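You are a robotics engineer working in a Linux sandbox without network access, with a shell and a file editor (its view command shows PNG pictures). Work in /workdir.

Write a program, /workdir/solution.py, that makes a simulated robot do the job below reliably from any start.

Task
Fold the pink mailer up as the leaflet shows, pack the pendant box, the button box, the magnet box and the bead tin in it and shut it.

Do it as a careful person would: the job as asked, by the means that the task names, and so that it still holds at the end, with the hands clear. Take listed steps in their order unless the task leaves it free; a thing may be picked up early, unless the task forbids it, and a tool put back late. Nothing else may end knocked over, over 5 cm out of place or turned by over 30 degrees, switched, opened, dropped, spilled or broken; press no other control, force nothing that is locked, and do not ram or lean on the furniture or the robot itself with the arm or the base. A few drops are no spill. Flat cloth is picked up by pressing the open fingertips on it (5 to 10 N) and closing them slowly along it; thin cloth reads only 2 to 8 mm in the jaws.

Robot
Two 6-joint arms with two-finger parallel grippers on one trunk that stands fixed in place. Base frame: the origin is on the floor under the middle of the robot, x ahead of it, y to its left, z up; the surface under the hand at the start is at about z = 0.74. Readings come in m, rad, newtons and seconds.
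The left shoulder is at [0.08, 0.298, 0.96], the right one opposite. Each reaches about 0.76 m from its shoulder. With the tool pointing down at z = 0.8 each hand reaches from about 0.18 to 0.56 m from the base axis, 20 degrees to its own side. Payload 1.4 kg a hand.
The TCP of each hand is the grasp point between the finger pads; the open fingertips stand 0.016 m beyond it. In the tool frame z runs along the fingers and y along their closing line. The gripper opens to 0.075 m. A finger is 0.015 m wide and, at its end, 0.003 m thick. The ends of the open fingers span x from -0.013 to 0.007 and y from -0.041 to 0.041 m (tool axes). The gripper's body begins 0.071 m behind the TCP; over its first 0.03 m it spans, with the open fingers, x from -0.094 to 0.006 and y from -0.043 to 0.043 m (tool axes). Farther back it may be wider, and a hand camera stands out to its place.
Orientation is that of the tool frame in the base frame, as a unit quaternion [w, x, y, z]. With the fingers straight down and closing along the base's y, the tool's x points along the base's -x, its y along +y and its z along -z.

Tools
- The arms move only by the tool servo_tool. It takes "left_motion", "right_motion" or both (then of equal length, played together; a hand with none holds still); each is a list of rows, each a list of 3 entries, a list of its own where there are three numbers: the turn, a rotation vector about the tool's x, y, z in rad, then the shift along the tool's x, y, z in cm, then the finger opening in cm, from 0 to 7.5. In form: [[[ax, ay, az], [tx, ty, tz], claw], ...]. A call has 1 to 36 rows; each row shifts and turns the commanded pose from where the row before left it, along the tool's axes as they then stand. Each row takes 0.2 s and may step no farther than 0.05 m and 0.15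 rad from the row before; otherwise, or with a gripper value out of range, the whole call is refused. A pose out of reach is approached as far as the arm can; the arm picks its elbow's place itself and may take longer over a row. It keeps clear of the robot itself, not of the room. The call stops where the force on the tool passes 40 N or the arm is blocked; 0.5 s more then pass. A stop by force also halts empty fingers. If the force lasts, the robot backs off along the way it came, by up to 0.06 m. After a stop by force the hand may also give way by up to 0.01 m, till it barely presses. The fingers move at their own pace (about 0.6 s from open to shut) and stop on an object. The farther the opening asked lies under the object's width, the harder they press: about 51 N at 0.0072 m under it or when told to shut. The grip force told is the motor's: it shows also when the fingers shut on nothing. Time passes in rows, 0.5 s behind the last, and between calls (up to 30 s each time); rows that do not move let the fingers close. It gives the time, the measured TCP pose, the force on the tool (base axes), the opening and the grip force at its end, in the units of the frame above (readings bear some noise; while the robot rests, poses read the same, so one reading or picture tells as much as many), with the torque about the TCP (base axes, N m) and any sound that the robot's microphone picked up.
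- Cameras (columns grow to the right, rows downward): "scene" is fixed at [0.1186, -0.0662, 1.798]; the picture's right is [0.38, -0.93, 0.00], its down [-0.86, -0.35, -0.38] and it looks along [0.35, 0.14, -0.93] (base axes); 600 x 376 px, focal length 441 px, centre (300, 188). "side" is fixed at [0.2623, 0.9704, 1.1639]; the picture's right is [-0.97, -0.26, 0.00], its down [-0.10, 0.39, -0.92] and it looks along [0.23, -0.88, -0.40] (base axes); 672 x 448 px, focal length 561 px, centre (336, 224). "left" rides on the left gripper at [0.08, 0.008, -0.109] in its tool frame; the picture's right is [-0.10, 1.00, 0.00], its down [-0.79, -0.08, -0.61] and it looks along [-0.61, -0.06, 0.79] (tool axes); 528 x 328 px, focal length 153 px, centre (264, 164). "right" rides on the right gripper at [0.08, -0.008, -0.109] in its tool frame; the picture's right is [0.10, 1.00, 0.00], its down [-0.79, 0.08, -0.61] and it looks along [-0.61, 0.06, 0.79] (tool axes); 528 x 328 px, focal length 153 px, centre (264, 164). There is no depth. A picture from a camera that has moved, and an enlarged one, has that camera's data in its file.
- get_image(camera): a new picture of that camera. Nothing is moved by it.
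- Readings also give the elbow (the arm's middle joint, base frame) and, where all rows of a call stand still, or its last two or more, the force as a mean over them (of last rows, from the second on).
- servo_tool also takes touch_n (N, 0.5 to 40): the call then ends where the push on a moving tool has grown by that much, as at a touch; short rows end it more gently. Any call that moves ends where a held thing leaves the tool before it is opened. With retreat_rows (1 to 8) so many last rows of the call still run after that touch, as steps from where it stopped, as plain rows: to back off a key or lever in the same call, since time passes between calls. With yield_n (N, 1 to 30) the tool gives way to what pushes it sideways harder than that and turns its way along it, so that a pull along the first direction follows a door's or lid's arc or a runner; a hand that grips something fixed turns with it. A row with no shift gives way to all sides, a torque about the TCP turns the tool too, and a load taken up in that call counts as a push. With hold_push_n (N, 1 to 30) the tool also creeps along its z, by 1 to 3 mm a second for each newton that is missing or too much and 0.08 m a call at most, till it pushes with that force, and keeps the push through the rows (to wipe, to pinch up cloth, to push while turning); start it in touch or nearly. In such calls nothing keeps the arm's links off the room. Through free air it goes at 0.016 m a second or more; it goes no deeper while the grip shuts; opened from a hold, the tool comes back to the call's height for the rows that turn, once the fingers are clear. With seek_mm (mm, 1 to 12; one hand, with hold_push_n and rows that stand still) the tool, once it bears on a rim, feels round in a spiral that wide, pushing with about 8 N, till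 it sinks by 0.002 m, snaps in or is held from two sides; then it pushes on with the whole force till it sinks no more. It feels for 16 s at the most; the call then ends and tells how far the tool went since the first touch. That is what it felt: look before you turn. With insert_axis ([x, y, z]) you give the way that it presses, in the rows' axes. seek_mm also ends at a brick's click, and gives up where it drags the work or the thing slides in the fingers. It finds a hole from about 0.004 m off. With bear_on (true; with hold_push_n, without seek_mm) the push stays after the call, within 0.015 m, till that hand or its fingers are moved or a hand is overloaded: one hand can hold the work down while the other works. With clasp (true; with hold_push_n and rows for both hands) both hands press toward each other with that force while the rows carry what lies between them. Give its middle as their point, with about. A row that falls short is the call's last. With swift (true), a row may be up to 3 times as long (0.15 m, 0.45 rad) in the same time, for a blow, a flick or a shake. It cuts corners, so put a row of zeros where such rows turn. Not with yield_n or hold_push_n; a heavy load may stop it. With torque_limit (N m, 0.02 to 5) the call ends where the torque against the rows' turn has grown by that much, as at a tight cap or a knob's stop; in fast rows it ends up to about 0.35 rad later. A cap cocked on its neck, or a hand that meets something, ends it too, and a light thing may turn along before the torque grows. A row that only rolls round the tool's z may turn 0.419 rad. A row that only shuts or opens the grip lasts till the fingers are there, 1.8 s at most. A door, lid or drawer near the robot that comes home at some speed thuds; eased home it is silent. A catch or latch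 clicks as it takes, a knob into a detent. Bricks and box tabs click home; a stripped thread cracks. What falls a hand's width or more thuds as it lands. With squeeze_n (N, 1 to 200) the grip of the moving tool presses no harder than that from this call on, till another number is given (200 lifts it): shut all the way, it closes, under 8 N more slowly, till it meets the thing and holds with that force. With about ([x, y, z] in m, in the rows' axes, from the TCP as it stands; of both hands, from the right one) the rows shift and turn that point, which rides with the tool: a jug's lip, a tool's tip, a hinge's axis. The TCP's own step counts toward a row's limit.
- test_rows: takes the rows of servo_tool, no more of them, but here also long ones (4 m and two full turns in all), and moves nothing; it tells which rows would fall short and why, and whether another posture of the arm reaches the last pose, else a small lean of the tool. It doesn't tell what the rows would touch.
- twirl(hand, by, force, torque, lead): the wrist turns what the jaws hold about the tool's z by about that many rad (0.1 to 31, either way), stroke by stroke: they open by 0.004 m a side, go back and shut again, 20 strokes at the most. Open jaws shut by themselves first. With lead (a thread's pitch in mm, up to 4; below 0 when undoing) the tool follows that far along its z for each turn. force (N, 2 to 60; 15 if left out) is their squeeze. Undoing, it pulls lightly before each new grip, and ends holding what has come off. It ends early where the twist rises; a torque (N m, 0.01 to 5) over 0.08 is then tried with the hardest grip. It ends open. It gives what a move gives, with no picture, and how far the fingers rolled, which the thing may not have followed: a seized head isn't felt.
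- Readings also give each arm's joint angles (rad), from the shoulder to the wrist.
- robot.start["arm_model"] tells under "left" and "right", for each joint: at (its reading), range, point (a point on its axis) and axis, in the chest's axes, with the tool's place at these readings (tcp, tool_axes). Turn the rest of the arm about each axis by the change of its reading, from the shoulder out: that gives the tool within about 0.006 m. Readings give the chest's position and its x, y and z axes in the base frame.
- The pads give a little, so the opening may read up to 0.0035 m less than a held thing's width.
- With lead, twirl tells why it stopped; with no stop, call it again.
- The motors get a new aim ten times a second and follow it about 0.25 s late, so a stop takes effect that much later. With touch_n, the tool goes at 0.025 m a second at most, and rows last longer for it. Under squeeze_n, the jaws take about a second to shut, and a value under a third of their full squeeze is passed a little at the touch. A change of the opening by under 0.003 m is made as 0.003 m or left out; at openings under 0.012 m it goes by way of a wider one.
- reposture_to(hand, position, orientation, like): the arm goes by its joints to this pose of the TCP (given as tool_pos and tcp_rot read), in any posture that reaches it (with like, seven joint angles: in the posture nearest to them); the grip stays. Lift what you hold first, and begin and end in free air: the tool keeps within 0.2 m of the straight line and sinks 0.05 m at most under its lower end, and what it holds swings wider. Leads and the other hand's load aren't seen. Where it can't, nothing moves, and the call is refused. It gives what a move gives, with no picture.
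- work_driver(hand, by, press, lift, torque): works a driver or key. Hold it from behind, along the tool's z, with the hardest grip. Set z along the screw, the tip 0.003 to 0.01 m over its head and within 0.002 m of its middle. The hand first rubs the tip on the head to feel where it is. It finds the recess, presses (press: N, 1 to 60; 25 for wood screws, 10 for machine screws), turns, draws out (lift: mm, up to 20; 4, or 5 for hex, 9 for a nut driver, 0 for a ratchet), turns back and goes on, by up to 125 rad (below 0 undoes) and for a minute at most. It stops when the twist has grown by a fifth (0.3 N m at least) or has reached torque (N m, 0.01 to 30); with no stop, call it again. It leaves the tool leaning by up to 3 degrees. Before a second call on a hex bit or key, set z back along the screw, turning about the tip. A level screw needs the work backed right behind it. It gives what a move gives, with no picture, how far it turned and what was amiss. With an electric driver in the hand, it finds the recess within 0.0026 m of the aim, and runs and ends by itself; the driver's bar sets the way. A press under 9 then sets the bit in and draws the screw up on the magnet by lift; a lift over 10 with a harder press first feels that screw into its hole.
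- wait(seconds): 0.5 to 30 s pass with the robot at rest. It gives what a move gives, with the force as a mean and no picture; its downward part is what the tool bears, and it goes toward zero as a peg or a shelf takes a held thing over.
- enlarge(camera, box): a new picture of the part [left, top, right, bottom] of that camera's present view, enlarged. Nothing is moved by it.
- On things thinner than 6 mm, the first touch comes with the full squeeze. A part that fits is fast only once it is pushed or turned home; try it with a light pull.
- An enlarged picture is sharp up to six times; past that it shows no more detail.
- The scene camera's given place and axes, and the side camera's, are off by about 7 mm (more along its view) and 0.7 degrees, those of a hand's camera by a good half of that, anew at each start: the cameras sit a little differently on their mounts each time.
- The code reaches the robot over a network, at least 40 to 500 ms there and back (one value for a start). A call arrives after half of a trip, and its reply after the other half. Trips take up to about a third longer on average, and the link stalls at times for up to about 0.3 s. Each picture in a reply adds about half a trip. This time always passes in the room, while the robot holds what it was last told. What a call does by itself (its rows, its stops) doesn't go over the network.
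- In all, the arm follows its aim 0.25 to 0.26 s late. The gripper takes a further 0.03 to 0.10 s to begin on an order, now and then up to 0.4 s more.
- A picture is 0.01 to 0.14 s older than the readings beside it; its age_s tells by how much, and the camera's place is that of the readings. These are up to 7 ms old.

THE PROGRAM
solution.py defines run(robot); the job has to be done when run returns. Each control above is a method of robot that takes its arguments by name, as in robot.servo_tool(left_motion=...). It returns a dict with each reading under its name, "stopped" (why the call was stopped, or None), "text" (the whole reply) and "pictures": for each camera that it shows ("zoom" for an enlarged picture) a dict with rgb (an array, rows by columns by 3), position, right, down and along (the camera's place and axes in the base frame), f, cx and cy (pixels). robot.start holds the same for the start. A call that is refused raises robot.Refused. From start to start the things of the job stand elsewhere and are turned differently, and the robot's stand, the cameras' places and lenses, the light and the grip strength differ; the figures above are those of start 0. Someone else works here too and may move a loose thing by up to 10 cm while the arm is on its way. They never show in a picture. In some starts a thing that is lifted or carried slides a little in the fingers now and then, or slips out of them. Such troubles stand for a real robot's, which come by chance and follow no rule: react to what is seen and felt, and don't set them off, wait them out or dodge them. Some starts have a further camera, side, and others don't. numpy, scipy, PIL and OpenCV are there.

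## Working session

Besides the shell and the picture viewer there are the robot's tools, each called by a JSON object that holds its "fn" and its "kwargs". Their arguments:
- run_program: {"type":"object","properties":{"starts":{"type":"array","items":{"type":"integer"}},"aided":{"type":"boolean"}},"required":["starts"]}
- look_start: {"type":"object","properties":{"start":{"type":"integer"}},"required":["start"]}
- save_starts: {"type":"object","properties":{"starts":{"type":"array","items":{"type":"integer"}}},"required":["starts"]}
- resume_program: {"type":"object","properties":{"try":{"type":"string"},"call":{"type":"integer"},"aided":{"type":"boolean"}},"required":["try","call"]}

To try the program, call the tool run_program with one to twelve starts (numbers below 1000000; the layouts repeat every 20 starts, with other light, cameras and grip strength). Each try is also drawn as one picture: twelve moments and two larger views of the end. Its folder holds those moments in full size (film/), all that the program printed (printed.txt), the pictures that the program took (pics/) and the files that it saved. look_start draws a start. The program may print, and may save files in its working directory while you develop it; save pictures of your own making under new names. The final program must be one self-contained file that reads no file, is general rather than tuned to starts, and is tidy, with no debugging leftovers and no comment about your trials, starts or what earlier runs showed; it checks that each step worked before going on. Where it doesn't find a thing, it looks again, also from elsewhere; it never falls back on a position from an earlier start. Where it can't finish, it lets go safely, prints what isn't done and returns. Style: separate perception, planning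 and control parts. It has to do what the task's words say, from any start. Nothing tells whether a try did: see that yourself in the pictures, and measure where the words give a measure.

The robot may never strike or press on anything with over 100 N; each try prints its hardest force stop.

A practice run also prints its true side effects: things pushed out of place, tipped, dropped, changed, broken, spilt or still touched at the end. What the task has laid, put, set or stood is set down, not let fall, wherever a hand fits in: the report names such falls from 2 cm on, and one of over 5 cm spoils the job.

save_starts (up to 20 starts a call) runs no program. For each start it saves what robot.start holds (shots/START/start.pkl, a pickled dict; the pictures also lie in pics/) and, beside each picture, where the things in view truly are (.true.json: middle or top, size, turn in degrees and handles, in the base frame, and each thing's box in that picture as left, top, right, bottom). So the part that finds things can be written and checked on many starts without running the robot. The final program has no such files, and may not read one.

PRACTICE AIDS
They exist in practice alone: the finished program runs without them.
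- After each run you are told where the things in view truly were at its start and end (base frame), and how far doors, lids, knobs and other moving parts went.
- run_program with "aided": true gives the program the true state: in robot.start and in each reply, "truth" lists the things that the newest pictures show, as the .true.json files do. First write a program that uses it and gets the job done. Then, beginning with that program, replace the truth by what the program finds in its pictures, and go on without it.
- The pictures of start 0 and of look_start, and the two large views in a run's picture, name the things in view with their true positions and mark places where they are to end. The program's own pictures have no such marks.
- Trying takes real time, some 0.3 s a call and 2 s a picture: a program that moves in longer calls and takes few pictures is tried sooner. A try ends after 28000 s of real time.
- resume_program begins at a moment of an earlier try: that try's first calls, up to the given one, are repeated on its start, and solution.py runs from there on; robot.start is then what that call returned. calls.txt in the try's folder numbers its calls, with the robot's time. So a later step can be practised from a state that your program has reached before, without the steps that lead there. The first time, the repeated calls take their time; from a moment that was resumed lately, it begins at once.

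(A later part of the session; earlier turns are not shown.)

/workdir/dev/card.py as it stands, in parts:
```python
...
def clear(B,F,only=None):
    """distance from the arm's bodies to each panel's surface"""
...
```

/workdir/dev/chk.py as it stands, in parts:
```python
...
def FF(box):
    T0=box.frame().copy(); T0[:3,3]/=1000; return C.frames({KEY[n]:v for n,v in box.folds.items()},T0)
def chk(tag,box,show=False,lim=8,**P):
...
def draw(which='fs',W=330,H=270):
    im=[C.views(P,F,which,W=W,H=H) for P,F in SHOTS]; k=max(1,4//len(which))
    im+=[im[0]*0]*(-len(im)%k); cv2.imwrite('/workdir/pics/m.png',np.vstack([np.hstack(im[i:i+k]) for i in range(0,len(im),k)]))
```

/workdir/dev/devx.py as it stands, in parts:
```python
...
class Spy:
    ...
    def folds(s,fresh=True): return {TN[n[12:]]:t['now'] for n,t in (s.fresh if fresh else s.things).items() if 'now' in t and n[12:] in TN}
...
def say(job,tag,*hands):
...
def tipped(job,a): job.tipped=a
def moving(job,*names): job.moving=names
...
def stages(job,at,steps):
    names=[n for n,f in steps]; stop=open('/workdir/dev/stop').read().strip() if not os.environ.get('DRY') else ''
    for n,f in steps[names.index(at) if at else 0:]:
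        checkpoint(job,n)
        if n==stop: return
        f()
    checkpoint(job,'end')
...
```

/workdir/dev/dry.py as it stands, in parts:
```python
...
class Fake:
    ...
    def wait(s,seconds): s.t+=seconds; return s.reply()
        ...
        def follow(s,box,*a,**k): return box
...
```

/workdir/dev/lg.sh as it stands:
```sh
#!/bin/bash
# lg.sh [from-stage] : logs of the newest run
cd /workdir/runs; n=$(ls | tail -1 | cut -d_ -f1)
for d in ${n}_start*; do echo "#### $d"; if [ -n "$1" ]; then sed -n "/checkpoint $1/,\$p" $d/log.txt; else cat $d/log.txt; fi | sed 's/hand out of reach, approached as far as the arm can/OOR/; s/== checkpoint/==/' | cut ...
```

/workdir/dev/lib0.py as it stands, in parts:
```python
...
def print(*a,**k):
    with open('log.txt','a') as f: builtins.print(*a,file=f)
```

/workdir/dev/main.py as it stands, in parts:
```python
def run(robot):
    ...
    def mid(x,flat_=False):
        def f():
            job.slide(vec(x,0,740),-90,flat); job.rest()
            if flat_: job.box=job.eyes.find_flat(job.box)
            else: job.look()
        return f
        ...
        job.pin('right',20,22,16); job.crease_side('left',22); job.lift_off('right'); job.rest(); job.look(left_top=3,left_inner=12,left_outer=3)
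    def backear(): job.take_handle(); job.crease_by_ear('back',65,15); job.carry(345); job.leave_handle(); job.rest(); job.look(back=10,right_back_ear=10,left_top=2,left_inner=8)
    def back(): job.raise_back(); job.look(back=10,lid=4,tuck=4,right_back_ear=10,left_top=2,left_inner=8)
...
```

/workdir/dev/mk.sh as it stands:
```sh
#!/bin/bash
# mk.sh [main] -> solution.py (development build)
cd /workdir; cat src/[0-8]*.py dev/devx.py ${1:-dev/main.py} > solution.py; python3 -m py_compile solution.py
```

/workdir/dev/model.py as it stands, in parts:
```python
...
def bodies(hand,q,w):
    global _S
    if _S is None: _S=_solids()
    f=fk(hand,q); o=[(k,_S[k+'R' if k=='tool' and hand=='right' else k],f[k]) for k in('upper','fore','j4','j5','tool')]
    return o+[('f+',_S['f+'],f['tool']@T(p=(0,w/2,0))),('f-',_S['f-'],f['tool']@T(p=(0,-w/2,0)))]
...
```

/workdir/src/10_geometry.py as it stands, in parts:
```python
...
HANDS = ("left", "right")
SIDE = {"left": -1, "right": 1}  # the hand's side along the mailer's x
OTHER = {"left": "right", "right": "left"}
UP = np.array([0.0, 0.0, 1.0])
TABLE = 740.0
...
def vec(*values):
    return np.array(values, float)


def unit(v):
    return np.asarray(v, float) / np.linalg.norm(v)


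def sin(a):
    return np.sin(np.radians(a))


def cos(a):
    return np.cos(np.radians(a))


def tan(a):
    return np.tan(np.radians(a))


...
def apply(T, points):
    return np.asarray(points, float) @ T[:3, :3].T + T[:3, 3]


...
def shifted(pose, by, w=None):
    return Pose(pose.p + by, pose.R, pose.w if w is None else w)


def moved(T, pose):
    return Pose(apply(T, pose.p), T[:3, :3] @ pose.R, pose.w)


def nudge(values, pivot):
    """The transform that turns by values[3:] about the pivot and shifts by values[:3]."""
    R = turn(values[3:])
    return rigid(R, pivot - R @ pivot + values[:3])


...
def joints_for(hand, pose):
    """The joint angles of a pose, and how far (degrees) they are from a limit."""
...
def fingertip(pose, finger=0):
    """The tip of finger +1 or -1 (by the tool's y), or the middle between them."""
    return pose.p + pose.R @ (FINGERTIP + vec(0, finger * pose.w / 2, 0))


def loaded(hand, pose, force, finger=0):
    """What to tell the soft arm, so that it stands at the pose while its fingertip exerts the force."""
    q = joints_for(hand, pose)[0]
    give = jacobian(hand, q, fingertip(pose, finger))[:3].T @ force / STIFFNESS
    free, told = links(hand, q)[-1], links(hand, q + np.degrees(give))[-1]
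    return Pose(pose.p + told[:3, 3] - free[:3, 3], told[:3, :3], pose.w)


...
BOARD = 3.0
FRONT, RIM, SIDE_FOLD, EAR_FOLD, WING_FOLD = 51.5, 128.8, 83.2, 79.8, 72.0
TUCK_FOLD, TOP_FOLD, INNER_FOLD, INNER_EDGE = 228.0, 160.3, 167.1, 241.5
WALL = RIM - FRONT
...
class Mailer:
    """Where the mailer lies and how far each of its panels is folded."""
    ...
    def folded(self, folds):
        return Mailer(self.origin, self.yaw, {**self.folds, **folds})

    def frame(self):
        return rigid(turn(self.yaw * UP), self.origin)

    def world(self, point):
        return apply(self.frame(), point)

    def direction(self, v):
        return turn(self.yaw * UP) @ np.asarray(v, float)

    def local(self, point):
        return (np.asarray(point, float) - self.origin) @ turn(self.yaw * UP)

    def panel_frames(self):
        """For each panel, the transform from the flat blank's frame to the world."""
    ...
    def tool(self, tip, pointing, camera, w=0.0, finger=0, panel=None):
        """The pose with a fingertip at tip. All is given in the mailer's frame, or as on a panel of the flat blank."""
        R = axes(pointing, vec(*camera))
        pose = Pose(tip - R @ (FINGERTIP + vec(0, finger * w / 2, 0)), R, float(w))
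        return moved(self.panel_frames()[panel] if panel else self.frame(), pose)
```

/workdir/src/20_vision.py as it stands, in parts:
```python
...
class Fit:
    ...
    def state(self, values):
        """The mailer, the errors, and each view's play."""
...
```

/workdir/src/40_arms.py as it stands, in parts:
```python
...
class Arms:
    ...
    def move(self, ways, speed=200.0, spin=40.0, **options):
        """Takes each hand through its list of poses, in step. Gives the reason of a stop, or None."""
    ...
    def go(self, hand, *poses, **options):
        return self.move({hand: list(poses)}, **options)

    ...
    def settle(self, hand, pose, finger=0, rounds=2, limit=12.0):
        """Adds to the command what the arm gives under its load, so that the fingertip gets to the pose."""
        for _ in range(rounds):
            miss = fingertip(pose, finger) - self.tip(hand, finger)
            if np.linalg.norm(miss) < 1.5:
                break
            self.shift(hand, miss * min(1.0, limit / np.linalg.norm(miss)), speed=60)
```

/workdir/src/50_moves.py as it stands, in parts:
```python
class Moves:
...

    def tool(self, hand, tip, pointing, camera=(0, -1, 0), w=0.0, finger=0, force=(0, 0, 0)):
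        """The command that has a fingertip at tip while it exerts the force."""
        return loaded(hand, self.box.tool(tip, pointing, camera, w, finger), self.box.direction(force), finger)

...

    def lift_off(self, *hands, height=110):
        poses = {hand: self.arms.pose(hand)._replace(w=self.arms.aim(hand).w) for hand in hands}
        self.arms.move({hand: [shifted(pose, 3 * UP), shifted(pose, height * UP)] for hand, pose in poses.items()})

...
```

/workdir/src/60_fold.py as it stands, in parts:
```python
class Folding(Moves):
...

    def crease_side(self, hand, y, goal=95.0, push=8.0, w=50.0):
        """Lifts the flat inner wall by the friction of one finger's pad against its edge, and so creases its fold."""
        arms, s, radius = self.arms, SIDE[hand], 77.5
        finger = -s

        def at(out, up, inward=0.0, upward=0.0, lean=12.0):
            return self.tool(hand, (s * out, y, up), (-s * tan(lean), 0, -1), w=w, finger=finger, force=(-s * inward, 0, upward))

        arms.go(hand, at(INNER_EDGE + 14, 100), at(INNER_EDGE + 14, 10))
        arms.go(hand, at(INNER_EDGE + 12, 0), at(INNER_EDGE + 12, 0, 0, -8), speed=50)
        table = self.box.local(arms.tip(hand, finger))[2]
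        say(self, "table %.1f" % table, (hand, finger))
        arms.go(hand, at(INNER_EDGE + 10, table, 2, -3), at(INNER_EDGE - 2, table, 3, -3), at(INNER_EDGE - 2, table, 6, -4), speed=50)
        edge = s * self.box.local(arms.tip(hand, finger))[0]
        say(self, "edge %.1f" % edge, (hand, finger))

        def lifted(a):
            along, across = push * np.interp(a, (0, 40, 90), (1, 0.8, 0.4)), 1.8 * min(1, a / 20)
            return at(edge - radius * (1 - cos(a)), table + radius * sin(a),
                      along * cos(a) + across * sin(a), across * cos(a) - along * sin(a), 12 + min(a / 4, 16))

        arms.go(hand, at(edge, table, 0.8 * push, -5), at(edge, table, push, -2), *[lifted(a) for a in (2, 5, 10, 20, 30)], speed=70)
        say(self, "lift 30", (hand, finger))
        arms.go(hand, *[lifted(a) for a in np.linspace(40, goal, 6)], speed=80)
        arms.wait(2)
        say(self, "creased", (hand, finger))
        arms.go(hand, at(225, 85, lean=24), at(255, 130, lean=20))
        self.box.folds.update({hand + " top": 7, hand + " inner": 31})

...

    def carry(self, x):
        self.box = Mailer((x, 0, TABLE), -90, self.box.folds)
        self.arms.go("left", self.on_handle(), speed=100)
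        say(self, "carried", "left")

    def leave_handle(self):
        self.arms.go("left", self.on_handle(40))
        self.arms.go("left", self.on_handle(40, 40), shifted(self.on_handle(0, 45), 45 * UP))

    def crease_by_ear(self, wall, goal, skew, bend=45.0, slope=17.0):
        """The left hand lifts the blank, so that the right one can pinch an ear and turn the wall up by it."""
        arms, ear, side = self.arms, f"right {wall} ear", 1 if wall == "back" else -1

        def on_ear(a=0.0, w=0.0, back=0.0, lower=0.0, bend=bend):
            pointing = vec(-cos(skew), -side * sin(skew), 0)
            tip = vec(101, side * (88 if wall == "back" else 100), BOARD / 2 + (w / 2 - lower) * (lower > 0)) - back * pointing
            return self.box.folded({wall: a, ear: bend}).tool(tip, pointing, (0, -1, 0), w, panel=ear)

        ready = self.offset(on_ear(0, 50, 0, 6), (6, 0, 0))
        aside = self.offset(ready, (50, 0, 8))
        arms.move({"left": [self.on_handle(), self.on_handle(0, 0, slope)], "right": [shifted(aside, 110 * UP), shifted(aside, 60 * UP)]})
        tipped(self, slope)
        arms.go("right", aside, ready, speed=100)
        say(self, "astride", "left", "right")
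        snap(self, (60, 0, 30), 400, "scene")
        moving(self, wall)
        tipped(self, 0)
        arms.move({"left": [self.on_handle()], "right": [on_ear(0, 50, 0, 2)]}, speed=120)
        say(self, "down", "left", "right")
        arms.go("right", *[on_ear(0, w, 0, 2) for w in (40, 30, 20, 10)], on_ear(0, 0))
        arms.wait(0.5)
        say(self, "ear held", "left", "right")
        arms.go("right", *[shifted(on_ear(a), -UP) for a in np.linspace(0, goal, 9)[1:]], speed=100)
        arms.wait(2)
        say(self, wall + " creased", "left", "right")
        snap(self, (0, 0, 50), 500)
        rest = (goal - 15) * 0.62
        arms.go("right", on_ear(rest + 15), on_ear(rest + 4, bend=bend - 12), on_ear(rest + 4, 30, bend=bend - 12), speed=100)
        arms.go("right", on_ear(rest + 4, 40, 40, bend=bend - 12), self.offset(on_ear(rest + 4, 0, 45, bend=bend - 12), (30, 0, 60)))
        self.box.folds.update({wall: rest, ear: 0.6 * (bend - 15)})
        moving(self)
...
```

```bash
cd /workdir; cat > src/35_plan.py <<'E'


# ----------------------------------------------------------------------------
# Planning: where a hand has to be, for a mailer in a given state. Places and
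# directions are written in the mailer's frame.
# ----------------------------------------------------------------------------

FRONTWARD = (0, -1, 0)


def offset(box, pose, by, w=None):
    return shifted(pose, box.direction(by), w)


def backed(pose, distance, w=None):
    """The pose drawn back along the fingers."""
    return shifted(pose, -distance * pose.R[:, 2], w)


def at_rest(box, hand):
    s = SIDE[hand]
    return box.tool((s * 250, -20, 170), (-s * 0.1, 0.35, -1), (s, -0.7, 0))


def pinning(box, hand, x, y, lean):
    """Shut fingers on the flat card, leaning toward the hand's own side."""
    return box.tool((x, y, BOARD), (-SIDE[hand] * tan(lean), 0, -1), FRONTWARD)


def on_handle(box, w=0.0, slope=0.0):
    """The left hand astride the creased inner wall, with the blank raised by slope about its right end."""
    pose = box.tool((-216, 24, BOARD / 2), (1, 0, 0), FRONTWARD, w, panel="left inner")
    return moved(nudge(np.r_[0, 0, 0, box.direction((0, slope, 0))], box.world((INNER_EDGE, 0, 0))), pose)


def on_ear(box, wall, angle, bend, w=0.0, lower=None):
    """The right hand astride an ear that is bent against its wall. lower: the gap to the finger beneath."""
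    side, skew, y = (1, 15, 88) if wall == "back" else (-1, 12, 98)
    ear = f"right {wall} ear"
    tip = (101, side * y, BOARD / 2 + (0 if lower is None else w / 2 - lower))
    return box.folded({wall: angle, ear: bend}).tool(tip, (-cos(skew), -side * sin(skew), 0), FRONTWARD, w, panel=ear)


def behind_back_wall(box, a):
    """The right hand's shut fingers behind the lid, and from 130 degrees on behind the wall itself. Also the lever."""
    r = np.interp(a, (100, 118, 132), (198, 150, 66))
    gap = max(4.5, 27 * cos(a) + 6 * sin(a))
    tip = (np.interp(a, (70, 100), (30, -10)), FRONT + r * cos(a) + gap * sin(a), max(BOARD / 2 + r * sin(a) - gap * cos(a), 10))
    return box.tool(tip, (np.interp(a, (100, 135), (-1, -0.6)), np.interp(a, (90, 125, 145), (0.25, -0.35, -0.25)), -0.7), FRONTWARD), r


def before_front_wall(box, a, tilt=27.0):
    """The right hand's shut fingers against the front wall: its edge rides up their flank, then their tip pushes."""
    if a < 90 - tilt:
        y, z = -FRONT - WALL * cos(a) + 22 * sin(tilt) - 8 * cos(tilt), WALL * sin(a) - 22 * cos(tilt) - 8 * sin(tilt)
    else:
        r = np.interp(a, (70, 100), (56, 65))
        y, z = -FRONT - r * cos(a) - 4.5 * sin(a), BOARD / 2 + r * sin(a) - 4.5 * cos(a)
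    return box.tool((-45, y, max(z, 8)), (-0.25, tan(tilt), -1), (1, 0, 0))


def on_front_wall(box, hand, w=0.0, a=88.0, x=58.0, lean=28.0):
    """A hand astride the upright front wall."""
    s = SIDE[hand]
    return box.folded({"front": a}).tool((s * x, -RIM + 34, BOARD / 2), (-s * sin(lean), cos(lean), 0), (s, 0, 0), w, panel="front")


def behind_back_ear(box, hand, a, gap=5.0):
    s, swing = SIDE[hand], np.interp(a, (0, 60, 150), (0, 5, 38))
    tip = (s * (EAR_FOLD + 36 * cos(a) + gap * sin(a)), FRONT - 36 * sin(a) + gap * cos(a), 22)
    tip = apply(box.panel_frames()["back"], (tip[0], FRONT + tip[2], BOARD / 2 + FRONT - tip[1]))
    return box.tool(box.local(tip), (-s * cos(swing), sin(swing), -0.85), (-s * sin(swing), -cos(swing), 0))


def before_front_ear(box, hand, a, gap=None):
    """One open finger pushes the ear round; at last the other one comes to lie on the wall's outside."""
    s = SIDE[hand]
    gap = np.interp(a, (0, 90, 150), (9, 7, 3)) if gap is None else gap
    tip = vec(s * (EAR_FOLD + 34 * cos(a) + gap * sin(a)), -FRONT + 34 * sin(a) - gap * cos(a), 25)
    return box.tool(tip, (-s * tan(38), 0, -1), (s, 0, 0), np.interp(a, (110, 148), (52, 25)), -s)
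E
dev/mk.sh; cat > /tmp/a.py <<'E'
import sys; sys.path[:0]=['/workdir/dev']
from chk import *
box=Mailer((430,0,740),-90,{'left top':6,'left inner':28,'back':86})
pin=pinning(box,'left',-148,0,30)
for a in (0,30,50,72):
    chk(('ear',a),box.folded({'front':a,'right front ear':45}),left=on_handle(box),right=on_ear(box,'front',a,45))
chk('aside',box,right=offset(box,on_ear(box,'front',0,45,50,6),(56,0,8)))
for a in (30,50,70,90,110,130,146):
    chk(('fw',a),box.folded({'front':a}),left=pin,right=before_front_wall(box,a))
box.folds['front']=88
for hand in HANDS:
  o=OTHER[hand]; hold={o:on_front_wall(box,o)}
  for a in (0,30,60,90,120,148):
    chk((hand,'be',a),box.folded({hand+' back ear':a}),show=(a==148 and hand=='left'),**hold,**{hand:behind_back_ear(box,hand,a)})
  box.folds[hand+' back ear']=88
  for a in (0,30,60,90,120,148):
    chk((hand,'fe',a),box.folded({hand+' front ear':a}),show=(a==148 and hand=='left'),**hold,**{hand:before_front_ear(box,hand,a)})
  box.folds[hand+' front ear']=88
draw('ft')
E
python3 /tmp/a.py
```

```text
('ear', 0) |l LIW:f+=-2 |r RFE:f-=-2
('ear', 30) |l LIW:f+=-2 |r RFE:f+=-2
('ear', 50) |l LIW:f+=-2 |r low19 RFE:f-=-2 RBE:tool=7
('ear', 72) |l LIW:f+=-2 |r IK-11(J4) low-5 flow-6 RFE:f-=-2 ROW:f+=-3 RWT:f-=-6 RIW:f-=-6 RBE:tool=2 ROW:tool=3 RWT:tool=2 RIW:tool=-5
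aside |r
('fw', 30) |l flow2 LOW:f+=-0 LIW:tool=8 |r FW:f-=0
('fw', 50) |l flow2 LOW:f+=-0 LIW:tool=8 |r FW:f-=0
('fw', 70) |l flow2 LOW:f+=-0 LIW:tool=8 |r FW:f-=-1
('fw', 90) |l flow2 LOW:f+=-0 LIW:tool=8 |r FW:f-=0
('fw', 110) |l flow2 LOW:f+=-0 LIW:tool=8 |r FW:f-=1
('fw', 130) |l flow2 LOW:f+=-0 LIW:tool=8 |r FW:f-=1
('fw', 146) |l flow2 LOW:f+=-0 LIW:tool=8 |r FW:f-=1
('left', 'be', 0) |r FW:f-=-2 RFE:f-=-1 |l LBE:f-=-2 LIW:tool=12
('left', 'be', 30) |r FW:f-=-2 RFE:f-=-1 |l LBE:f-=-1 LIW:tool=12
('left', 'be', 60) |r FW:f-=-2 RFE:f-=-1 |l LBE:f-=-1 LLW:tool=6
('left', 'be', 90) |r FW:f-=-2 RFE:f-=-1 |l LBE:f-=1 LLW:tool=0
('left', 'be', 120) |r FW:f-=-2 RFE:f-=-1 |l LBE:f-=1 LLW:tool=-4
('left', 'be', 148) |r FW:f-=-2 RFE:f-=-1 |l LBE:f-=1 LLW:tool=-7
('left', 'fe', 0) |r FW:f-=-2 RFE:f-=-1 |l LFE:f+=-5
('left', 'fe', 30) |r FW:f-=-2 RFE:f-=-1 |l LFE:f+=-3
('left', 'fe', 60) |r FW:f-=-2 RFE:f-=-1 |l LFE:f+=-2
('left', 'fe', 90) |r FW:f-=-2 RFE:f-=-1 |l LFE:f+=-0
('left', 'fe', 120) |r FW:f-=-2 RFE:f-=-1 |l LFE:f+=0
('left', 'fe', 148) |r FW:f-=-2 RFE:f-=-1 |l FW:f-=0 LFE:f+=1 | gap 36 f- f+
('right', 'be', 0) |l FW:f-=-2 LFE:f+=-2 |r RBE:f+=-2
('right', 'be', 30) |l FW:f-=-2 LFE:f+=-2 |r RBE:f+=-1
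('right', 'be', 60) |l FW:f-=-2 LFE:f+=-2 |r RBE:f+=0 RLW:tool=6
('right', 'be', 90) |l FW:f-=-2 LFE:f+=-2 |r RBE:f+=0 RLW:tool=0
('right', 'be', 120) |l FW:f-=-2 LFE:f+=-2 |r RBE:f+=1 RLW:tool=-4
('right', 'be', 148) |l FW:f-=-2 LFE:f+=-2 |r RBE:f+=1 RLW:tool=-7
('right', 'fe', 0) |l FW:f-=-2 LFE:f+=-2 |r RFE:f-=-5
('right', 'fe', 30) |l FW:f-=-2 LFE:f+=-2 |r RFE:f-=-3
('right', 'fe', 60) |l FW:f-=-2 LFE:f+=-2 |r RFE:f-=-2
('right', 'fe', 90) |l FW:f-=-2 LFE:f+=-2 |r RFE:f-=0
('right', 'fe', 120) |l FW:f-=-2 LFE:f+=-2 |r RFE:f-=0
('right', 'fe', 148) |l FW:f-=-2 LFE:f+=-2 |r FW:f+=0 RFE:f-=0 | gap 36 f- f+
```

```bash
cd /workdir; cat > /tmp/a.py <<'E'
import sys; sys.path[:0]=['/workdir/dev']
from chk import *
box=Mailer((445,0,740),-90,{'left top':6,'left inner':28,'back':86})
pin=pinning(box,'left',-148,0,30)
def on_ear(box, wall, angle, bend, w=0.0, lower=None):
    side, skew, y = -1,SK,98
    ear = f"right {wall} ear"
    tip = (101, side * y, BOARD / 2 + (0 if lower is None else w / 2 - lower))
    return box.folded({wall: angle, ear: bend}).tool(tip, (-cos(skew), -side * sin(skew), 0), FRONTWARD, w, panel=ear)
for SK in (20,28):
  for a in (0,55,65):
    chk(('ear',SK,a),box.folded({'front':a,'right front ear':45}),right=on_ear(box,'front',a,45))
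  chk('aside',box,right=offset(box,on_ear(box,'front',0,45,50,6),(56,0,8)))
for t in (35,42,48):
  for a in (22,40):
    chk(('fw',t,a),box.folded({'front':a}),left=pin,right=before_front_wall(box,a,t))
box.folds['front']=88
def behind_back_ear(box, hand, a, swing,el,cam,gap=5.0):
    s = SIDE[hand]
    tip = (s * (EAR_FOLD + 36 * cos(a) + gap * sin(a)), FRONT - 36 * sin(a) + gap * cos(a), 22)
    tip = apply(box.panel_frames()["back"], (tip[0], FRONT + tip[2], BOARD / 2 + FRONT - tip[1]))
    return box.tool(box.local(tip), (-s * cos(swing), sin(swing), -tan(el)), (-s * sin(cam), -cos(cam), 0))
hand='left';o='right'
for a,L in ((30,[(0,40,0),(10,40,0)]),(60,[(15,40,15),(15,40,0),(25,42,10)]),(90,[(30,42,30),(30,42,10),(40,45,20)]),(120,[(40,45,20),(50,48,30)]),(148,[(45,45,20),(55,48,30),(60,48,50),(50,45,0)])):
  for k in L: chk((a,k),box.folded({hand+' back ear':a}),right=on_front_wall(box,o),left=behind_back_ear(box,hand,a,*k))
E
python3 /tmp/a.py | sed 's/|r FW:f-=-2 RFE:f-=-1//'
```

```text
('ear', 20, 0) |r RFE:f+=-2
('ear', 20, 55) |r low29 RFE:f-=-2
('ear', 20, 65) |r IK12(J4) low19 RFE:f+=-2 RBE:tool=9
aside |r
('ear', 28, 0) |r RFE:f-=-2
('ear', 28, 55) |r RFE:f+=-2
('ear', 28, 65) |r RFE:f-=-2
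aside |r
('fw', 35, 22) |l flow2 LOW:f+=-0 LIW:tool=8 |r flow5 STAND50 FW:f-=-0
('fw', 35, 40) |l flow2 LOW:f+=-0 LIW:tool=8 |r FW:f-=0
('fw', 42, 22) |l flow2 LOW:f+=-0 LIW:tool=8 |r flow5 STAND34 FW:f-=0
('fw', 42, 40) |l flow2 LOW:f+=-0 LIW:tool=8 |r STAND47 FW:f-=0
('fw', 48, 22) |l flow2 LOW:f+=-0 LIW:tool=8 |r flow6 STAND23 FW:f-=1
('fw', 48, 40) |l flow2 LOW:f+=-0 LIW:tool=8 |r STAND35 FW:f-=1
(30, (0, 40, 0))  |l LBE:f-=-1 LIW:tool=11
(30, (10, 40, 0))  |l LBE:f-=-1 LIW:tool=12
(60, (15, 40, 15))  |l LBE:f-=-1 LLW:tool=12
(60, (15, 40, 0))  |l LBE:f-=-1 LLW:tool=3
(60, (25, 42, 10))  |l LBE:f-=-1 LLW:tool=7
(90, (30, 42, 30))  |l LBE:f-=-1 LLW:tool=9
(90, (30, 42, 10))  |l LBE:f-=0 LLW:tool=-3
(90, (40, 45, 20))  |l LBE:f-=-1 LLW:tool=0
(120, (40, 45, 20))  |l LBE:f-=1 LLW:tool=-7
(120, (50, 48, 30))  |l LBE:f-=1 LFE:tool=7 LLW:tool=-2
(148, (45, 45, 20))  |l LBE:f-=0 LLW:f-=-9 LLW:tool=-9
(148, (55, 48, 30))  |l LBE:f-=1 LLW:f-=-5 LFE:tool=7 LLW:tool=-5
(148, (60, 48, 50))  |l LBE:f-=1 LFE:tool=-3 LLW:tool=1
(148, (50, 45, 0))  |l LBE:f-=0 LLW:f+=-8 L:tool=6 LLW:tool=-1
```

```bash
cd /workdir; cat > /tmp/a.py <<'E'
import sys,itertools; sys.path[:0]=['/workdir/dev']
from chk import *
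box=Mailer((445,0,740),-90,{'left top':6,'left inner':28,'back':88,'front':88})
def P(box, hand, a, swing,el,cam,z,gap=5.0):
    s = SIDE[hand]
    tip = (s * (EAR_FOLD + 36 * cos(a) + gap * sin(a)), FRONT - 36 * sin(a) + gap * cos(a), z)
    return box.tool(tip, (-s * cos(swing), sin(swing), -tan(el)), (-s * sin(cam), -cos(cam), 0))
for a in (148,90):
  b=box.folded({'left back ear':a}); F=FF(b); R=[]
  for k in itertools.product((10,20,30,40),(28,34,40,46),(0,15,30,45),(25,45)):
    k=(k[0],k[1],k[0]+k[2],k[3]); p=P(b,'left',a,*k); q,m=joints_for('left',p); B=M.bodies('left',np.radians(q),0)
    c=C.clear(B[2:],F,['LLW','LFE','LIW','L','BW','FW','LOW']); e=C.clear(B[2:],F,['LBE'])['LBE'][0]*1000
    n=min(c,key=lambda n:c[n][0]); R.append((round(c[n][0]*1000),n,k,round(e),round(m)))
  R.sort(reverse=True); print(a); [print('  ',r) for r in R[:9]]
E
time python3 /tmp/a.py
```

```text
148
   (8, 'LIW', (40, 28, 40, 25), 2, 34)
   (8, 'LFE', (40, 46, 85, 45), 2, 17)
   (5, 'LLW', (30, 28, 60, 45), 2, 40)
   (4, 'LLW', (40, 28, 40, 45), 2, 38)
   (4, 'LLW', (30, 28, 30, 25), 1, 46)
   (4, 'LIW', (30, 34, 75, 45), 2, 30)
   (3, 'LLW', (40, 34, 40, 25), 2, 47)
   (3, 'LLW', (30, 46, 75, 25), 1, 28)
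   (3, 'LFE', (40, 40, 70, 45), 2, 30)
90
   (20, 'LLW', (40, 40, 40, 45), 0, 48)
   (18, 'LLW', (40, 46, 55, 45), -1, 45)
   (17, 'LIW', (30, 34, 30, 45), 1, 48)
   (15, 'LIW', (40, 34, 40, 45), 0, 44)
   (14, 'LIW', (40, 46, 70, 45), -1, 34)
   (14, 'LIW', (30, 40, 45, 45), 0, 52)
   (14, 'LIW', (20, 28, 20, 45), 1, 36)
   (13, 'LIW', (40, 40, 55, 45), 0, 45)
   (13, 'LIW', (30, 46, 60, 45), 0, 45)
real	0m1.365s
user	0m1.419s
sys	0m0.074s
```

```bash
cd /workdir; python3 - <<'E'
s=open('src/35_plan.py').read()
s=s.replace('(1, 15, 88) if wall == "back" else (-1, 12, 98)','(1, 15, 88) if wall == "back" else (-1, 28, 98)')
s=s.replace("x=58.0, lean=28.0","x=62.0, lean=30.0").replace("a, tilt=27.0):","a, tilt=30.0):")
i=s.index('def behind_back_ear')
s=s[:i]+'''def ear_point(box, hand, wall, a, gap, height):
    """A point just outside an ear that is folded by a, in the mailer's frame."""
    ear = f"{hand} {wall} ear"
    flat = (SIDE[hand] * (EAR_FOLD + 35), (FRONT + height) * (1 if wall == "back" else -1), BOARD / 2 - gap)
    return box.local(apply(box.folded({ear: a}).panel_frames()[ear], flat))


def under_wing(box, hand, a, gap=6.0):
    """Shut fingers that come in from the side, below the lid's wing, to start a back ear."""
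    s, swing = SIDE[hand], np.interp(a, (0, 50, 100), (0, 12, 35))
    return box.tool(ear_point(box, hand, "back", a, gap, 30), (-s * cos(swing), sin(swing), -tan(40)), (-s * sin(swing), -cos(swing), 0))


def outside_ear(box, hand, wall, a, gap=0.0):
    """Shut fingers that come from above and push an ear round."""
    s = SIDE[hand]
    forward = np.interp(a, (60, 150), (18, 12)) if wall == "back" else np.interp(a, (0, 120), (14, 0))
    tip = ear_point(box, hand, wall, a, gap + np.interp(a, (0, 90, 150), (5, 7, 5)), 28)
    return box.tool(tip, (-s * tan(38), tan(forward), -1), (s, 0, 0))
'''
open('src/35_plan.py','w').write(s)
E
dev/mk.sh; cat > /tmp/a.py <<'E'
import sys; sys.path[:0]=['/workdir/dev']
from chk import *
box=Mailer((445,0,740),-90,{'left top':6,'left inner':28,'back':86,'front':88})
for hand in HANDS:
  o=OTHER[hand]; hold={o:on_front_wall(box,o)}
  for a,g in ((0,25),(0,6),(40,6),(70,6),(105,6)):
    chk((hand,'uw',a),box.folded({hand+' back ear':a}),**hold,**{hand:under_wing(box,hand,a,g)})
  for a,g in ((55,14),(60,0),(90,0),(120,0),(152,0)):
    chk((hand,'be',a),box.folded({hand+' back ear':a}),**hold,**{hand:outside_ear(box,hand,'back',a,g)})
  box.folds[hand+' back ear']=88
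  for a,g in ((0,18),(0,0),(30,0),(60,0),(90,0),(120,0),(152,0)):
    chk((hand,'fe',a),box.folded({hand+' front ear':a}),**hold,**{hand:outside_ear(box,hand,'front',a,g)})
  box.folds[hand+' front ear']=88
  break
E
python3 /tmp/a.py | sed 's/|r FW:f.=-. RFE:f.=-.//'
```

```text
('left', 'uw', 0)  |l
('left', 'uw', 0)  |l LBE:f-=-2 LLW:tool=11
('left', 'uw', 40)  |l LBE:f-=-0 LLW:tool=11
('left', 'uw', 70)  |l LBE:f-=1 LLW:tool=10
('left', 'uw', 105)  |l LBE:f-=1 LLW:tool=8
('left', 'be', 55)  |l LBE:f-=3 LLW:tool=7
('left', 'be', 60)  |l LBE:f+=-3
('left', 'be', 90)  |l LBE:f+=1
('left', 'be', 120)  |l LBE:f+=0 LLW:tool=10
('left', 'be', 152)  |l LBE:f+=1 L:tool=2 TF:j4=-2 LLW:tool=-4
('left', 'fe', 0)  |l
('left', 'fe', 0)  |l LFE:f+=0
('left', 'fe', 30)  |l LFE:f+=1
('left', 'fe', 60)  |l LFE:f+=-0
('left', 'fe', 90)  |l LFE:f-=-0
('left', 'fe', 120)  |l LFE:f-=-1
('left', 'fe', 152)  |l FW:f-=2 LFE:f-=-2 | gap 41 f- f-
```

```bash
cd /workdir; python3 - <<'E'
s=open('src/35_plan.py').read()
s=s.replace('forward = np.interp(a, (60, 150), (18, 12)) if wall == "back" else np.interp(a, (0, 120), (14, 0))','forward = 24 if wall == "back" else np.interp(a, (0, 140), (14, -4))')
open('src/35_plan.py','w').write(s)
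s=open('src/50_moves.py').read()
i=s.index('    def tool('); j=s.index('    def lift_off')
s=s[:i]+'''    def exerting(self, hand, pose, force, finger=0):
        return loaded(hand, pose, self.box.direction(force), finger)

    def rest(self, *hands):
        self.arms.move({hand: [at_rest(self.box, hand)] for hand in hands or HANDS})

    def look(self, **spread):
        self.box = self.eyes.follow(self.box, {name.replace("_", " "): value for name, value in spread.items()})

    def pin(self, hand, x, y, lean, force=24, above=80):
        """Presses the card to the table with shut fingers."""
        pose = pinning(self.box, hand, x, y, lean)
        self.arms.go(hand, shifted(pose, above * UP), shifted(pose, 12 * UP))
        self.arms.go(hand, pose, loaded(hand, pose, -force * UP), speed=60)
        say(self, "pin", hand)

    def grip(self, hand, pose, w=44.0, depth=50.0):
        """Comes in along the open fingers and shuts them."""
        self.arms.go(hand, shifted(backed(pose, depth + 5, w), 40 * UP), backed(pose, depth, w), backed(pose, 0, w))
        self.arms.go(hand, pose)
        say(self, "gripped", hand)

    def let_go(self, hand, w=36.0, depth=45.0):
        pose = self.arms.pose(hand)
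        self.arms.go(hand, backed(pose, 0, w))
        self.arms.go(hand, backed(pose, depth, w), shifted(backed(pose, depth + 5, w), 45 * UP))

'''+s[j:]
open('src/50_moves.py','w').write(s)
s=open('src/60_fold.py').read()
s=s.replace('''            return self.tool(hand, (s * out, y, up), (-s * tan(lean), 0, -1), w=w, finger=finger, force=(-s * inward, 0, upward))''',
'''            pose = self.box.tool((s * out, y, up), (-s * tan(lean), tan(forward), -1), FRONTWARD, w, finger)
            return self.exerting(hand, pose, (-s * inward, 0, upward), finger)''').replace("goal=95.0, push=8.0, w=50.0","forward=0.0, goal=95.0, push=8.0, w=50.0")
s=s[:s.index('    def on_handle')]+'''    def carry(self, x):
        self.box = Mailer((x, 0, TABLE), -90, self.box.folds)
        self.arms.go("left", on_handle(self.box), speed=100)
        say(self, "carried", "left")

    def crease_by_ear(self, wall, goal, bend=45.0, slope=17.0):
        """The left hand lifts the blank, so that the right one can pinch an ear and turn the wall up by it."""
        arms, box = self.arms, self.box
        ready = offset(box, on_ear(box, wall, 0, bend, 50, 6), (6, 0, 0))
        aside = offset(box, ready, (50, 0, 8))
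        arms.move({"left": [on_handle(box), on_handle(box, 0, slope)], "right": [shifted(aside, 110 * UP), shifted(aside, 60 * UP)]})
        tipped(self, slope)
        arms.go("right", aside, ready, speed=100)
        say(self, "astride", "left", "right")
        moving(self, wall)
        tipped(self, 0)
        arms.move({"left": [on_handle(box)], "right": [on_ear(box, wall, 0, bend, 50, 2)]}, speed=120)
        arms.go("right", *[on_ear(box, wall, 0, bend, w, 2) for w in (40, 30, 20, 10)], on_ear(box, wall, 0, bend))
        arms.wait(0.5)
        say(self, "ear held", "left", "right")
        arms.go("right", *[shifted(on_ear(box, wall, a, bend), -UP) for a in np.linspace(0, goal, 9)[1:]], speed=100)
        arms.wait(3)
        say(self, wall + " creased", "left", "right")
        rest = (goal - 15) * 0.62
        arms.go("right", on_ear(box, wall, rest + 15, bend), on_ear(box, wall, rest + 4, bend - 12), speed=100)
        self.let_go("right", depth=38)
        box.folds.update({wall: rest - 3, f"right {wall} ear": 0.7 * (bend - 15)})
        moving(self)

    def raise_back(self, goal=146.0):
        arms, box = self.arms, self.box

        def at(a, torque=0.0):
            pose, lever = behind_back_wall(box, a)
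            return self.exerting("right", pose, torque / lever * vec(0, -sin(a), cos(a)))

        start = box.folds["back"]
        self.pin("left", -146, 0, 30)
        under = at(start - 8)
        arms.go("right", offset(box, under, (150, -60, 50)), offset(box, under, (120, 0, 0)), under)
        moving(self, "back")
        arms.go("right", *[at(a, 250) for a in (start + 5, 45, 60, 70, 80, 90, 100, 110, 118, 125, 132)], speed=120)
        say(self, "back 132", "right")
        arms.go("right", at(140, 350), at(goal, 600), speed=50)
        say(self, "back", "right")
        arms.settle("right", at(goal))
        arms.wait(4)
        say(self, "dwelt", "right", "left")
        arms.go("right", *[at(a) for a in (132, 125, 118, 105, 90, 75)], offset(box, at(75), (200, 0, 0)))
        box.folds.update({"back": 85, "right back ear": 0})
        moving(self)
        self.lift_off("left")
        self.rest()

    def raise_front(self, goal=146.0):
        arms, box = self.arms, self.box

        def at(a, force=0.0):
            return self.exerting("right", before_front_wall(box, a), force * vec(0, sin(a), cos(a)))

        start = box.folds["front"]
        self.pin("left", -146, 0, 30)
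        arms.go("right", offset(box, at(start), (0, -10, 100)), offset(box, at(start), (0, -18, 25)), offset(box, at(start), (0, -14, 0)))
        moving(self, "front")
        for angles in (np.linspace(start, 70, 4), (80, 90, 105, 120, 132)):
            arms.go("right", *[at(a, 4) for a in angles], speed=80)
            say(self, "front %d" % angles[-1], "right")
        arms.go("right", at(140, 5), at(goal, 9), speed=50)
        say(self, "front", "right")
        arms.settle("right", at(goal))
        arms.wait(4)
        say(self, "dwelt", "right", "left")
        arms.go("right", *[at(a) for a in (130, 110, 90, 75)], offset(box, at(75), (0, -10, 80)))
        box.folds.update({"front": 85, "right front ear": 0})
        moving(self)
        self.lift_off("left")
        self.rest()

    def push_round(self, hand, pose_at, angles, force=3.0, dwell=4.0):
        """Takes a fingertip along an arc against a fold, and stays at its end while the fold takes a set."""
        arms = self.arms
        along = [unit(fingertip(pose_at(a + 1)) - fingertip(pose_at(a))) for a in angles]
        arms.go(hand, *[loaded(hand, pose_at(a), force * way) for a, way in zip(angles, along)], speed=70)
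        say(self, "pushed to %d" % angles[-1], hand)
        arms.settle(hand, pose_at(angles[-1]))
        arms.wait(dwell)
        say(self, "dwelt", hand, OTHER[hand])

    def start_back_ear(self, hand, goal=105.0):
        arms, box, s = self.arms, self.box, SIDE[hand]
        start = box.folds[hand + " back ear"]
        behind = under_wing(box, hand, start, 22)
        arms.go(hand, offset(box, behind, (s * 65, 0, 100)), offset(box, behind, (s * 60, 0, 20)), behind)
        moving(self, hand + " back ear")
        self.push_round(hand, lambda a: under_wing(box, hand, a), np.linspace(start, goal, 7), dwell=2)
        clear = under_wing(box, hand, 45, 12)
        arms.go(hand, under_wing(box, hand, 75), clear, offset(box, clear, (s * 45, 0, 25)), offset(box, clear, (s * 60, -20, 80)))
        box.folds[hand + " back ear"] = 56
        moving(self)

    def fold_ear(self, hand, wall, goal=150.0):
        arms, box, s = self.arms, self.box, SIDE[hand]
        ear = f"{hand} {wall} ear"
        start = box.folds[ear]
        ready = outside_ear(box, hand, wall, start, 13)
        arms.go(hand, offset(box, backed(ready, 80), (0, 0, 30)), backed(ready, 70), ready)
        moving(self, ear)
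        self.push_round(hand, lambda a: outside_ear(box, hand, wall, a), np.linspace(start, goal, 2 + int((goal - start) / 18)))
        clear = outside_ear(box, hand, wall, 85, 10)
        arms.go(hand, *[outside_ear(box, hand, wall, a) for a in (130, 110, 95)], clear, backed(clear, 80), speed=120)
        box.folds[ear] = 89
        moving(self)

    def fold_ears(self, hand):
        holder = OTHER[hand]
        self.grip(holder, on_front_wall(self.box, holder))
        self.start_back_ear(hand)
        self.fold_ear(hand, "back")
        self.fold_ear(hand, "front")
        self.let_go(holder)
        self.rest()
'''
open('src/60_fold.py','w').write(s)
s=open('dev/main.py').read()
s=s[:s.index('    def backear')]+'''    H=dict(left_top=2,left_inner=8)
    def backear():
        job.grip('left',on_handle(job.box)); job.crease_by_ear('back',65); job.carry(345); job.let_go('left'); job.rest(); job.look(back=10,right_back_ear=10,**H)
    def back(): job.raise_back(); job.look(back=6,lid=4,tuck=4,**H)
    def frontear(): job.grip('left',on_handle(job.box)); job.carry(445); job.crease_by_ear('front',66); job.let_go('left'); job.rest(); job.look(front=10,back=3,right_front_ear=10,**H)
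    def front(): job.raise_front(); job.look(front=6,back=4,lid=2,**H)
    def ears(h):
        def f(): job.fold_ears(h); job.look(front=3,back=3,**{h+' front ear':10,h+' back ear':10},**H)
        return f
    stages(job,at,[('cal',cal),('place',mid(335,True)),('crease',crease),('back',backear),('back2',back),('front',frontear),('front2',front),('lears',ears('left')),('rears',ears('right'))])
'''
open('dev/main.py','w').write(s)
E
sed -i 's/(d-35,/(d-50,/' dev/dry.py; dev/mk.sh; time python3 dev/dry.py 335 0 -90 back,back2,front,front2,lears
```

```text
{'left': array([0., 0., 0., 0., 0., 0., 0., 0., 0.]), 'right': array([0., 0., 0., 0., 0., 0., 0., 0., 0.])}
== back t40
  !grip:831 l LIW -2 f-@1/1
  !crease_by_ear:919 r BW -3 f+@6/6; r RBE -5 f-@6/6; r RLW 1 f-@6/6
== back2 t73
  !pin:825 l LIW -3 f+@4/4
  !raise_back:946 r TF -2 f+@17/17
== front t104
  !grip:831 l LIW -2 f-@1/1
  !crease_by_ear:919 r RFE -5 f-@6/6; r FW -3 f+@6/6
== front2 t138
  !pin:825 l LIW -3 f+@4/4
== lears t162
  !grip:831 r FW -6 f+@1/1; r RFE -5 f+@1/1
  !push_round:989 l LLW 5 tool@9/9
  !fold_ear:1012 l LBE 1 f-@18/18
  !push_round:989 l FW 0 f-@12/12
  !push_round:991 l TF 4 j4@1/1
time 258
real	0m3.447s
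user	0m3.462s
sys	0m0.132s
```

```bash
cd /workdir; sed -i 's/self.pin("left", -146, 0, 30)/self.pin("left", -145, 0, 28)/' src/60_fold.py; dev/mk.sh
```

```text
(no output)
```

{"fn": "resume_program", "kwargs": {"try": "029_start16", "call": 45, "aided": true}}

```text
start 16: the program ran to its end; ended at 315 s after 118 calls; force stops 0; side effects: none; picture: runs/033_start16/film.png
truly, at the start (base frame, m): pink mailer middle [0.384, 0.004, 0.741], turned -94.0 degrees; pendant box middle [0.564, 0.199, 0.748], turned 64.0 degrees; pink mailer inside top [0.388, 0.003, 0.743], turned -94.0 degrees; button box middle [0.535, 0.317, 0.748], turned 130.0 degrees; magnet box middle [0.49, -0.245, 0.748], turned 169.0 degrees; bead tin middle [0.35, -0.351, 0.748], turned 58.0 degrees; pink mailer left inner wall middle [0.396, 0.208, 0.741], turned to 0.0 degrees (shut 90.0, open 0.0); pink mailer left wall top middle [0.394, 0.167, 0.741], turned to 0.0 degrees (shut 90.0, open 0.0); pink mailer right inner wall middle [0.371, -0.201, 0.741], turned to 0.0 degrees (shut 90.0, open 0.0); pink mailer left front ear middle [0.302, 0.112, 0.741], turned to -0.0 degrees (shut 90.0, open 0.0); pink mailer left outer wall middle [0.391, 0.125, 0.741], turned to -0.0 degrees (shut 90.0, open 0.0); pink mailer right wall top middle [0.374, -0.16, 0.741], turned to 0.0 degrees (shut 90.0, open 0.0)
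truly, at the end (base frame, m): pink mailer middle [0.441, -0.01, 0.741], turned -94.0 degrees; pendant box middle [0.564, 0.199, 0.748], turned 64.0 degrees; pink mailer inside top [0.445, -0.01, 0.743], turned -94.0 degrees; button box middle [0.535, 0.317, 0.748], turned 130.0 degrees; magnet box middle [0.515, -0.247, 0.748], turned 166.0 degrees; bead tin middle [0.35, -0.351, 0.748], turned 58.0 degrees; pink mailer right lid wing middle [0.506, -0.115, 0.865], turned to 0.4 degrees (shut 90.0, open 0.0); pink mailer left inner wall middle [0.456, 0.189, 0.762], turned to 25.7 degrees (shut 90.0, open 0.0); pink mailer right inner wall middle [0.427, -0.214, 0.742], turned to 0.7 degrees (shut 90.0, open 0.0); pink mailer right wall top middle [0.43, -0.174, 0.742], turned to 0.6 degrees (shut 90.0, open 0.0); pink mailer left lid wing middle [0.52, 0.085, 0.866], turned to 1.0 degrees (shut 90.0, open 0.0); pink mailer left wall top middle [0.453, 0.153, 0.742], turned to 6.0 degrees (shut 90.0, open 0.0); pink mailer right back ear middle [0.491, -0.117, 0.778], turned to 2.8 degrees (shut 90.0, open 0.0); pink mailer right front ear middle [0.403, -0.087, 0.781], turned to 91.6 degrees (shut 90.0, open 0.0); pink mailer right outer wall middle [0.433, -0.132, 0.742], turned to 0.0 degrees (shut 90.0, open 0.0); pink mailer left back ear middle [0.499, 0.088, 0.779], turned to 17.3 degrees (shut 90.0, open 0.0)
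truly, parts that move: pink mailer left inner wall turns from 90 (shut) to 0 (open) degrees: 0 at the start, 0 to 34.1 on the way, 25.7 at the end; pink mailer left wall top turns from 90 (shut) to 0 (open) degrees: 0 at the start, 0 to 6.7 on the way, 6 at the end; pink mailer right inner wall turns from 90 (shut) to 0 (open) degrees: 0 at the start, 0 to 3 on the way, 0.7 at the end; pink mailer left front ear turns from 90 (shut) to 0 (open) degrees: -0 at the start, -13.7 to 172 on the way, 103.6 at the end; pink mailer left outer wall turns from 90 (shut) to 0 (open) degrees: -0 at the start, -2.5 to 2.9 on the way, 0 at the end; pink mailer right wall top turns from 90 (shut) to 0 (open) degrees: 0 at the start, 0 to 3.4 on the way, 0.6 at the end; pink mailer right outer wall turns from 90 (shut) to 0 (open) degrees: 0.1 at the start, -0.6 to 4.7 on the way, 0 at the end; pink mailer right front ear turns from 90 (shut) to 0 (open) degrees: 0 at the start, -15.3 to 170.3 on the way, 91.6 at the end
```

```bash
cd /workdir; dev/lg.sh back2
```

```text
#### 033_start16
== back2 call 64 t97
66 t104 pin |l -146,1,2 lag -23,3,-19 F 0,1,23 |box -3,-1,1 -1 t0 | BW=26
68 t114 back 132 |r -10,1,57 lag 4,3,-7 F 0,-2,4 |box -2,-1,1 -1 t0 | BW=136 LID=2 LBE=-2 RBE=-0
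69 t116 back |r -10,-9,48 lag 11,-6,-17 F 7,6,14 |box -2,-2,1 -1 t0 | BW=143 LBE=-10 RBE=-10
72 t123 dwelt |r -9,-8,44 lag 11,10,-20 F 1,-1,8 |l -146,0,2 lag -24,3,-19 F -2,0,24 |box -2,-2,1 -1 t0 | BW=147 LBE=-24 RBE=-25
   see 78 (344,1,-90.7) sc 0.64 miss [ 0.6 -0.4] -0.4 BW=86/85 LBE=0/-10 LT=17/6 LI=13/28 RBE=0/-4
== front call 78 t132
80 t139 gripped |l -208,26,32 lag 0,-2,-1 F 0,1,0 w2 | LBE=-10 RBE=-4
81 t141 carried |l -209,23,32 lag 1,1,-1 F 1,-2,2 w2 |box -2,-5,2 -0 t0 | LI=26 BW=84
83 t147 astride |l -182,25,157 lag 3,-1,5 F -1,-1,0 w2 |r 91,-100,27 lag -4,2,3 F 3,-1,1 w51 |box 5,-5,60 -1 t18 | RFE=-2 LI=24 RO=3 RT=3
86 t152 ear held |l -210,25,34 lag 2,-1,-2 F 1,-1,1 w2 |r 92,-99,19 lag 3,1,-3 F -1,-1,2 w3 |box -3,-4,2 -1 t0 | RFE=43 RO=0 RT=1
88 t160 front creased |l -210,26,34 lag 2,-2,-2 F 1,0,0 w2 |r 94,-59,52 lag 1,2,-3 F 0,-3,1 w3 |box -3,-1,2 -0 t1 | FW=61
   see 97 (441,2,-90.4) sc 0.68 miss [0.3 0.8] -0.6 FW=33/32 BW=84/84 LBE=0/-10 LT=17/5 LI=10/26 RFE=23/23 RBE=0/-4
== front2 call 97 t171
99 t178 pin |l -148,-1,0 lag -22,3,-24 F -1,-1,24 |box 0,1,1 -1 t0 | FW=32
101 t184 front 70 |r -49,-71,56 lag 1,9,5 F 0,-2,-4 |box 0,1,2 -1 t0 | FW=67 RFE=23
102 t186 front 132 |r -46,-16,51 lag 2,9,2 F -1,-3,2 |box 0,1,4 -1 t2 | FW=126 RFE=9
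103 t187 front |r -44,-7,41 lag 5,9,-5 F 0,-9,9 |box 0,1,2 +0 t1 | FW=137 LFE=-3 RFE=2
106 t194 dwelt |r -44,-2,38 lag 1,14,2 F 0,-8,5 |l -146,-1,1 lag -23,3,-24 F -1,1,24 |box 1,2,1 +0 t0 | FW=143 LFE=-14 RFE=-15
   see 112 (443,2,-89.9) sc 0.70 miss [1.2 1. ] -0.2 FW=84/84 BW=84/83 LBE=0/-10 LT=17/6 LI=10/26 RBE=0/-4
== lears call 112 t201
114 t207 gripped |r 62,-53,46 lag 0,0,-1 F 0,-1,2 w2 |box 0,-2,2 -0 t0 | RFE=-2 FW=88 BW=82
116 t214 pushed to 105 |l -85,35,38 lag 14,-17,1 F -7,4,1 |box 3,-9,2 -0 t0 | LBE=37 LO=-1 FW=90 LFE=-0 BW=95
119 t219 dwelt |l -79,31,40 lag 17,-33,-5 F -10,8,2 |r 66,-62,45 lag -4,9,0 F 6,-2,9 w2 |box 6,-12,3 -1 t2 | LBE=44 FW=92
122 t228 pushed to 150 |l -47,45,41 lag 1,-2,-1 F -1,-1,1 |box 3,-4,1 -1 t0 | LBE=19 BW=83 FW=89 LID=-1
125 t235 dwelt |l -52,32,30 lag 1,-2,1 F 1,1,-1 |r 62,-56,45 lag 0,3,-1 F 0,-1,2 w2 |box 3,-4,1 -1 t0 | 
128 t243 pushed to 150 |l -52,-37,33 lag 3,-7,-1 F -2,2,1 |box 4,3,2 -1 t0 | LFE=161 BW=81
131 t250 dwelt |l -52,-32,31 lag 2,-6,-1 F 0,1,0 |r 63,-52,45 lag -1,-1,-1 F 1,0,2 w2 |box 3,2,2 -1 t0 | LFE=154
   see 138 (443,-1,-90.9) sc 0.69 miss [0.7 0.5] -0.2 FW=84/84 BW=80/81 LFE=91/90 LBE=89/19 LT=17/6 LI=10/26 RBE=0/-4
== rears call 138 t258
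140 t264 gripped |l -58,-35,55 lag -4,-18,-11 F -5,-2,14 w43 |box 11,-3,1 +2 t0 | LFE=108 FW=93
   [142] stopped in row 7 (left hand): the held thing left the tool; the commanded pose is now the measured one
142 t270 pushed to 105 |r 96,29,39 lag 0,0,0 F -1,0,1 |box 16,-10,2 -10 t0 | RBE=5 LFE=172 FW=89 BW=98
145 t276 dwelt |r 82,29,36 lag -7,-11,2 F 5,5,1 |l -63,-49,48 lag 1,-4,-4 F -2,-2,4 w4 |box 15,-11,2 -9 t0 | RBE=8 BW=100
148 t285 pushed to 150 |r 45,39,41 lag 1,5,0 F 2,-2,0 |box 16,-4,2 -7 t1 | BW=85 RBE=3 FW=87
150 t291 dwelt |r 53,35,32 lag 0,5,1 F 1,1,1 |l -61,-46,49 lag -1,-7,-4 F 0,-1,1 w4 |box 16,-3,2 -7 t1 | 
153 t298 pushed to 150 |r 52,-42,32 lag -3,-2,0 F 1,2,0 |box 8,6,1 -3 t0 | RFE=170 BW=81
156 t305 dwelt |r 51,-33,32 lag 0,1,0 F 0,-1,0 |l -64,-43,48 lag 2,-10,-3 F -1,0,1 w4 |box 8,5,1 -4 t0 | RFE=160
   see 163 (447,-12,-93.9) sc 0.67 miss [0.5 0.1] -0.1 FW=84/84 BW=81/81 LFE=91/104 LBE=89/17 LT=17/6 LI=10/26 RFE=94/92 RBE=93/3
== end call 163 t313
```

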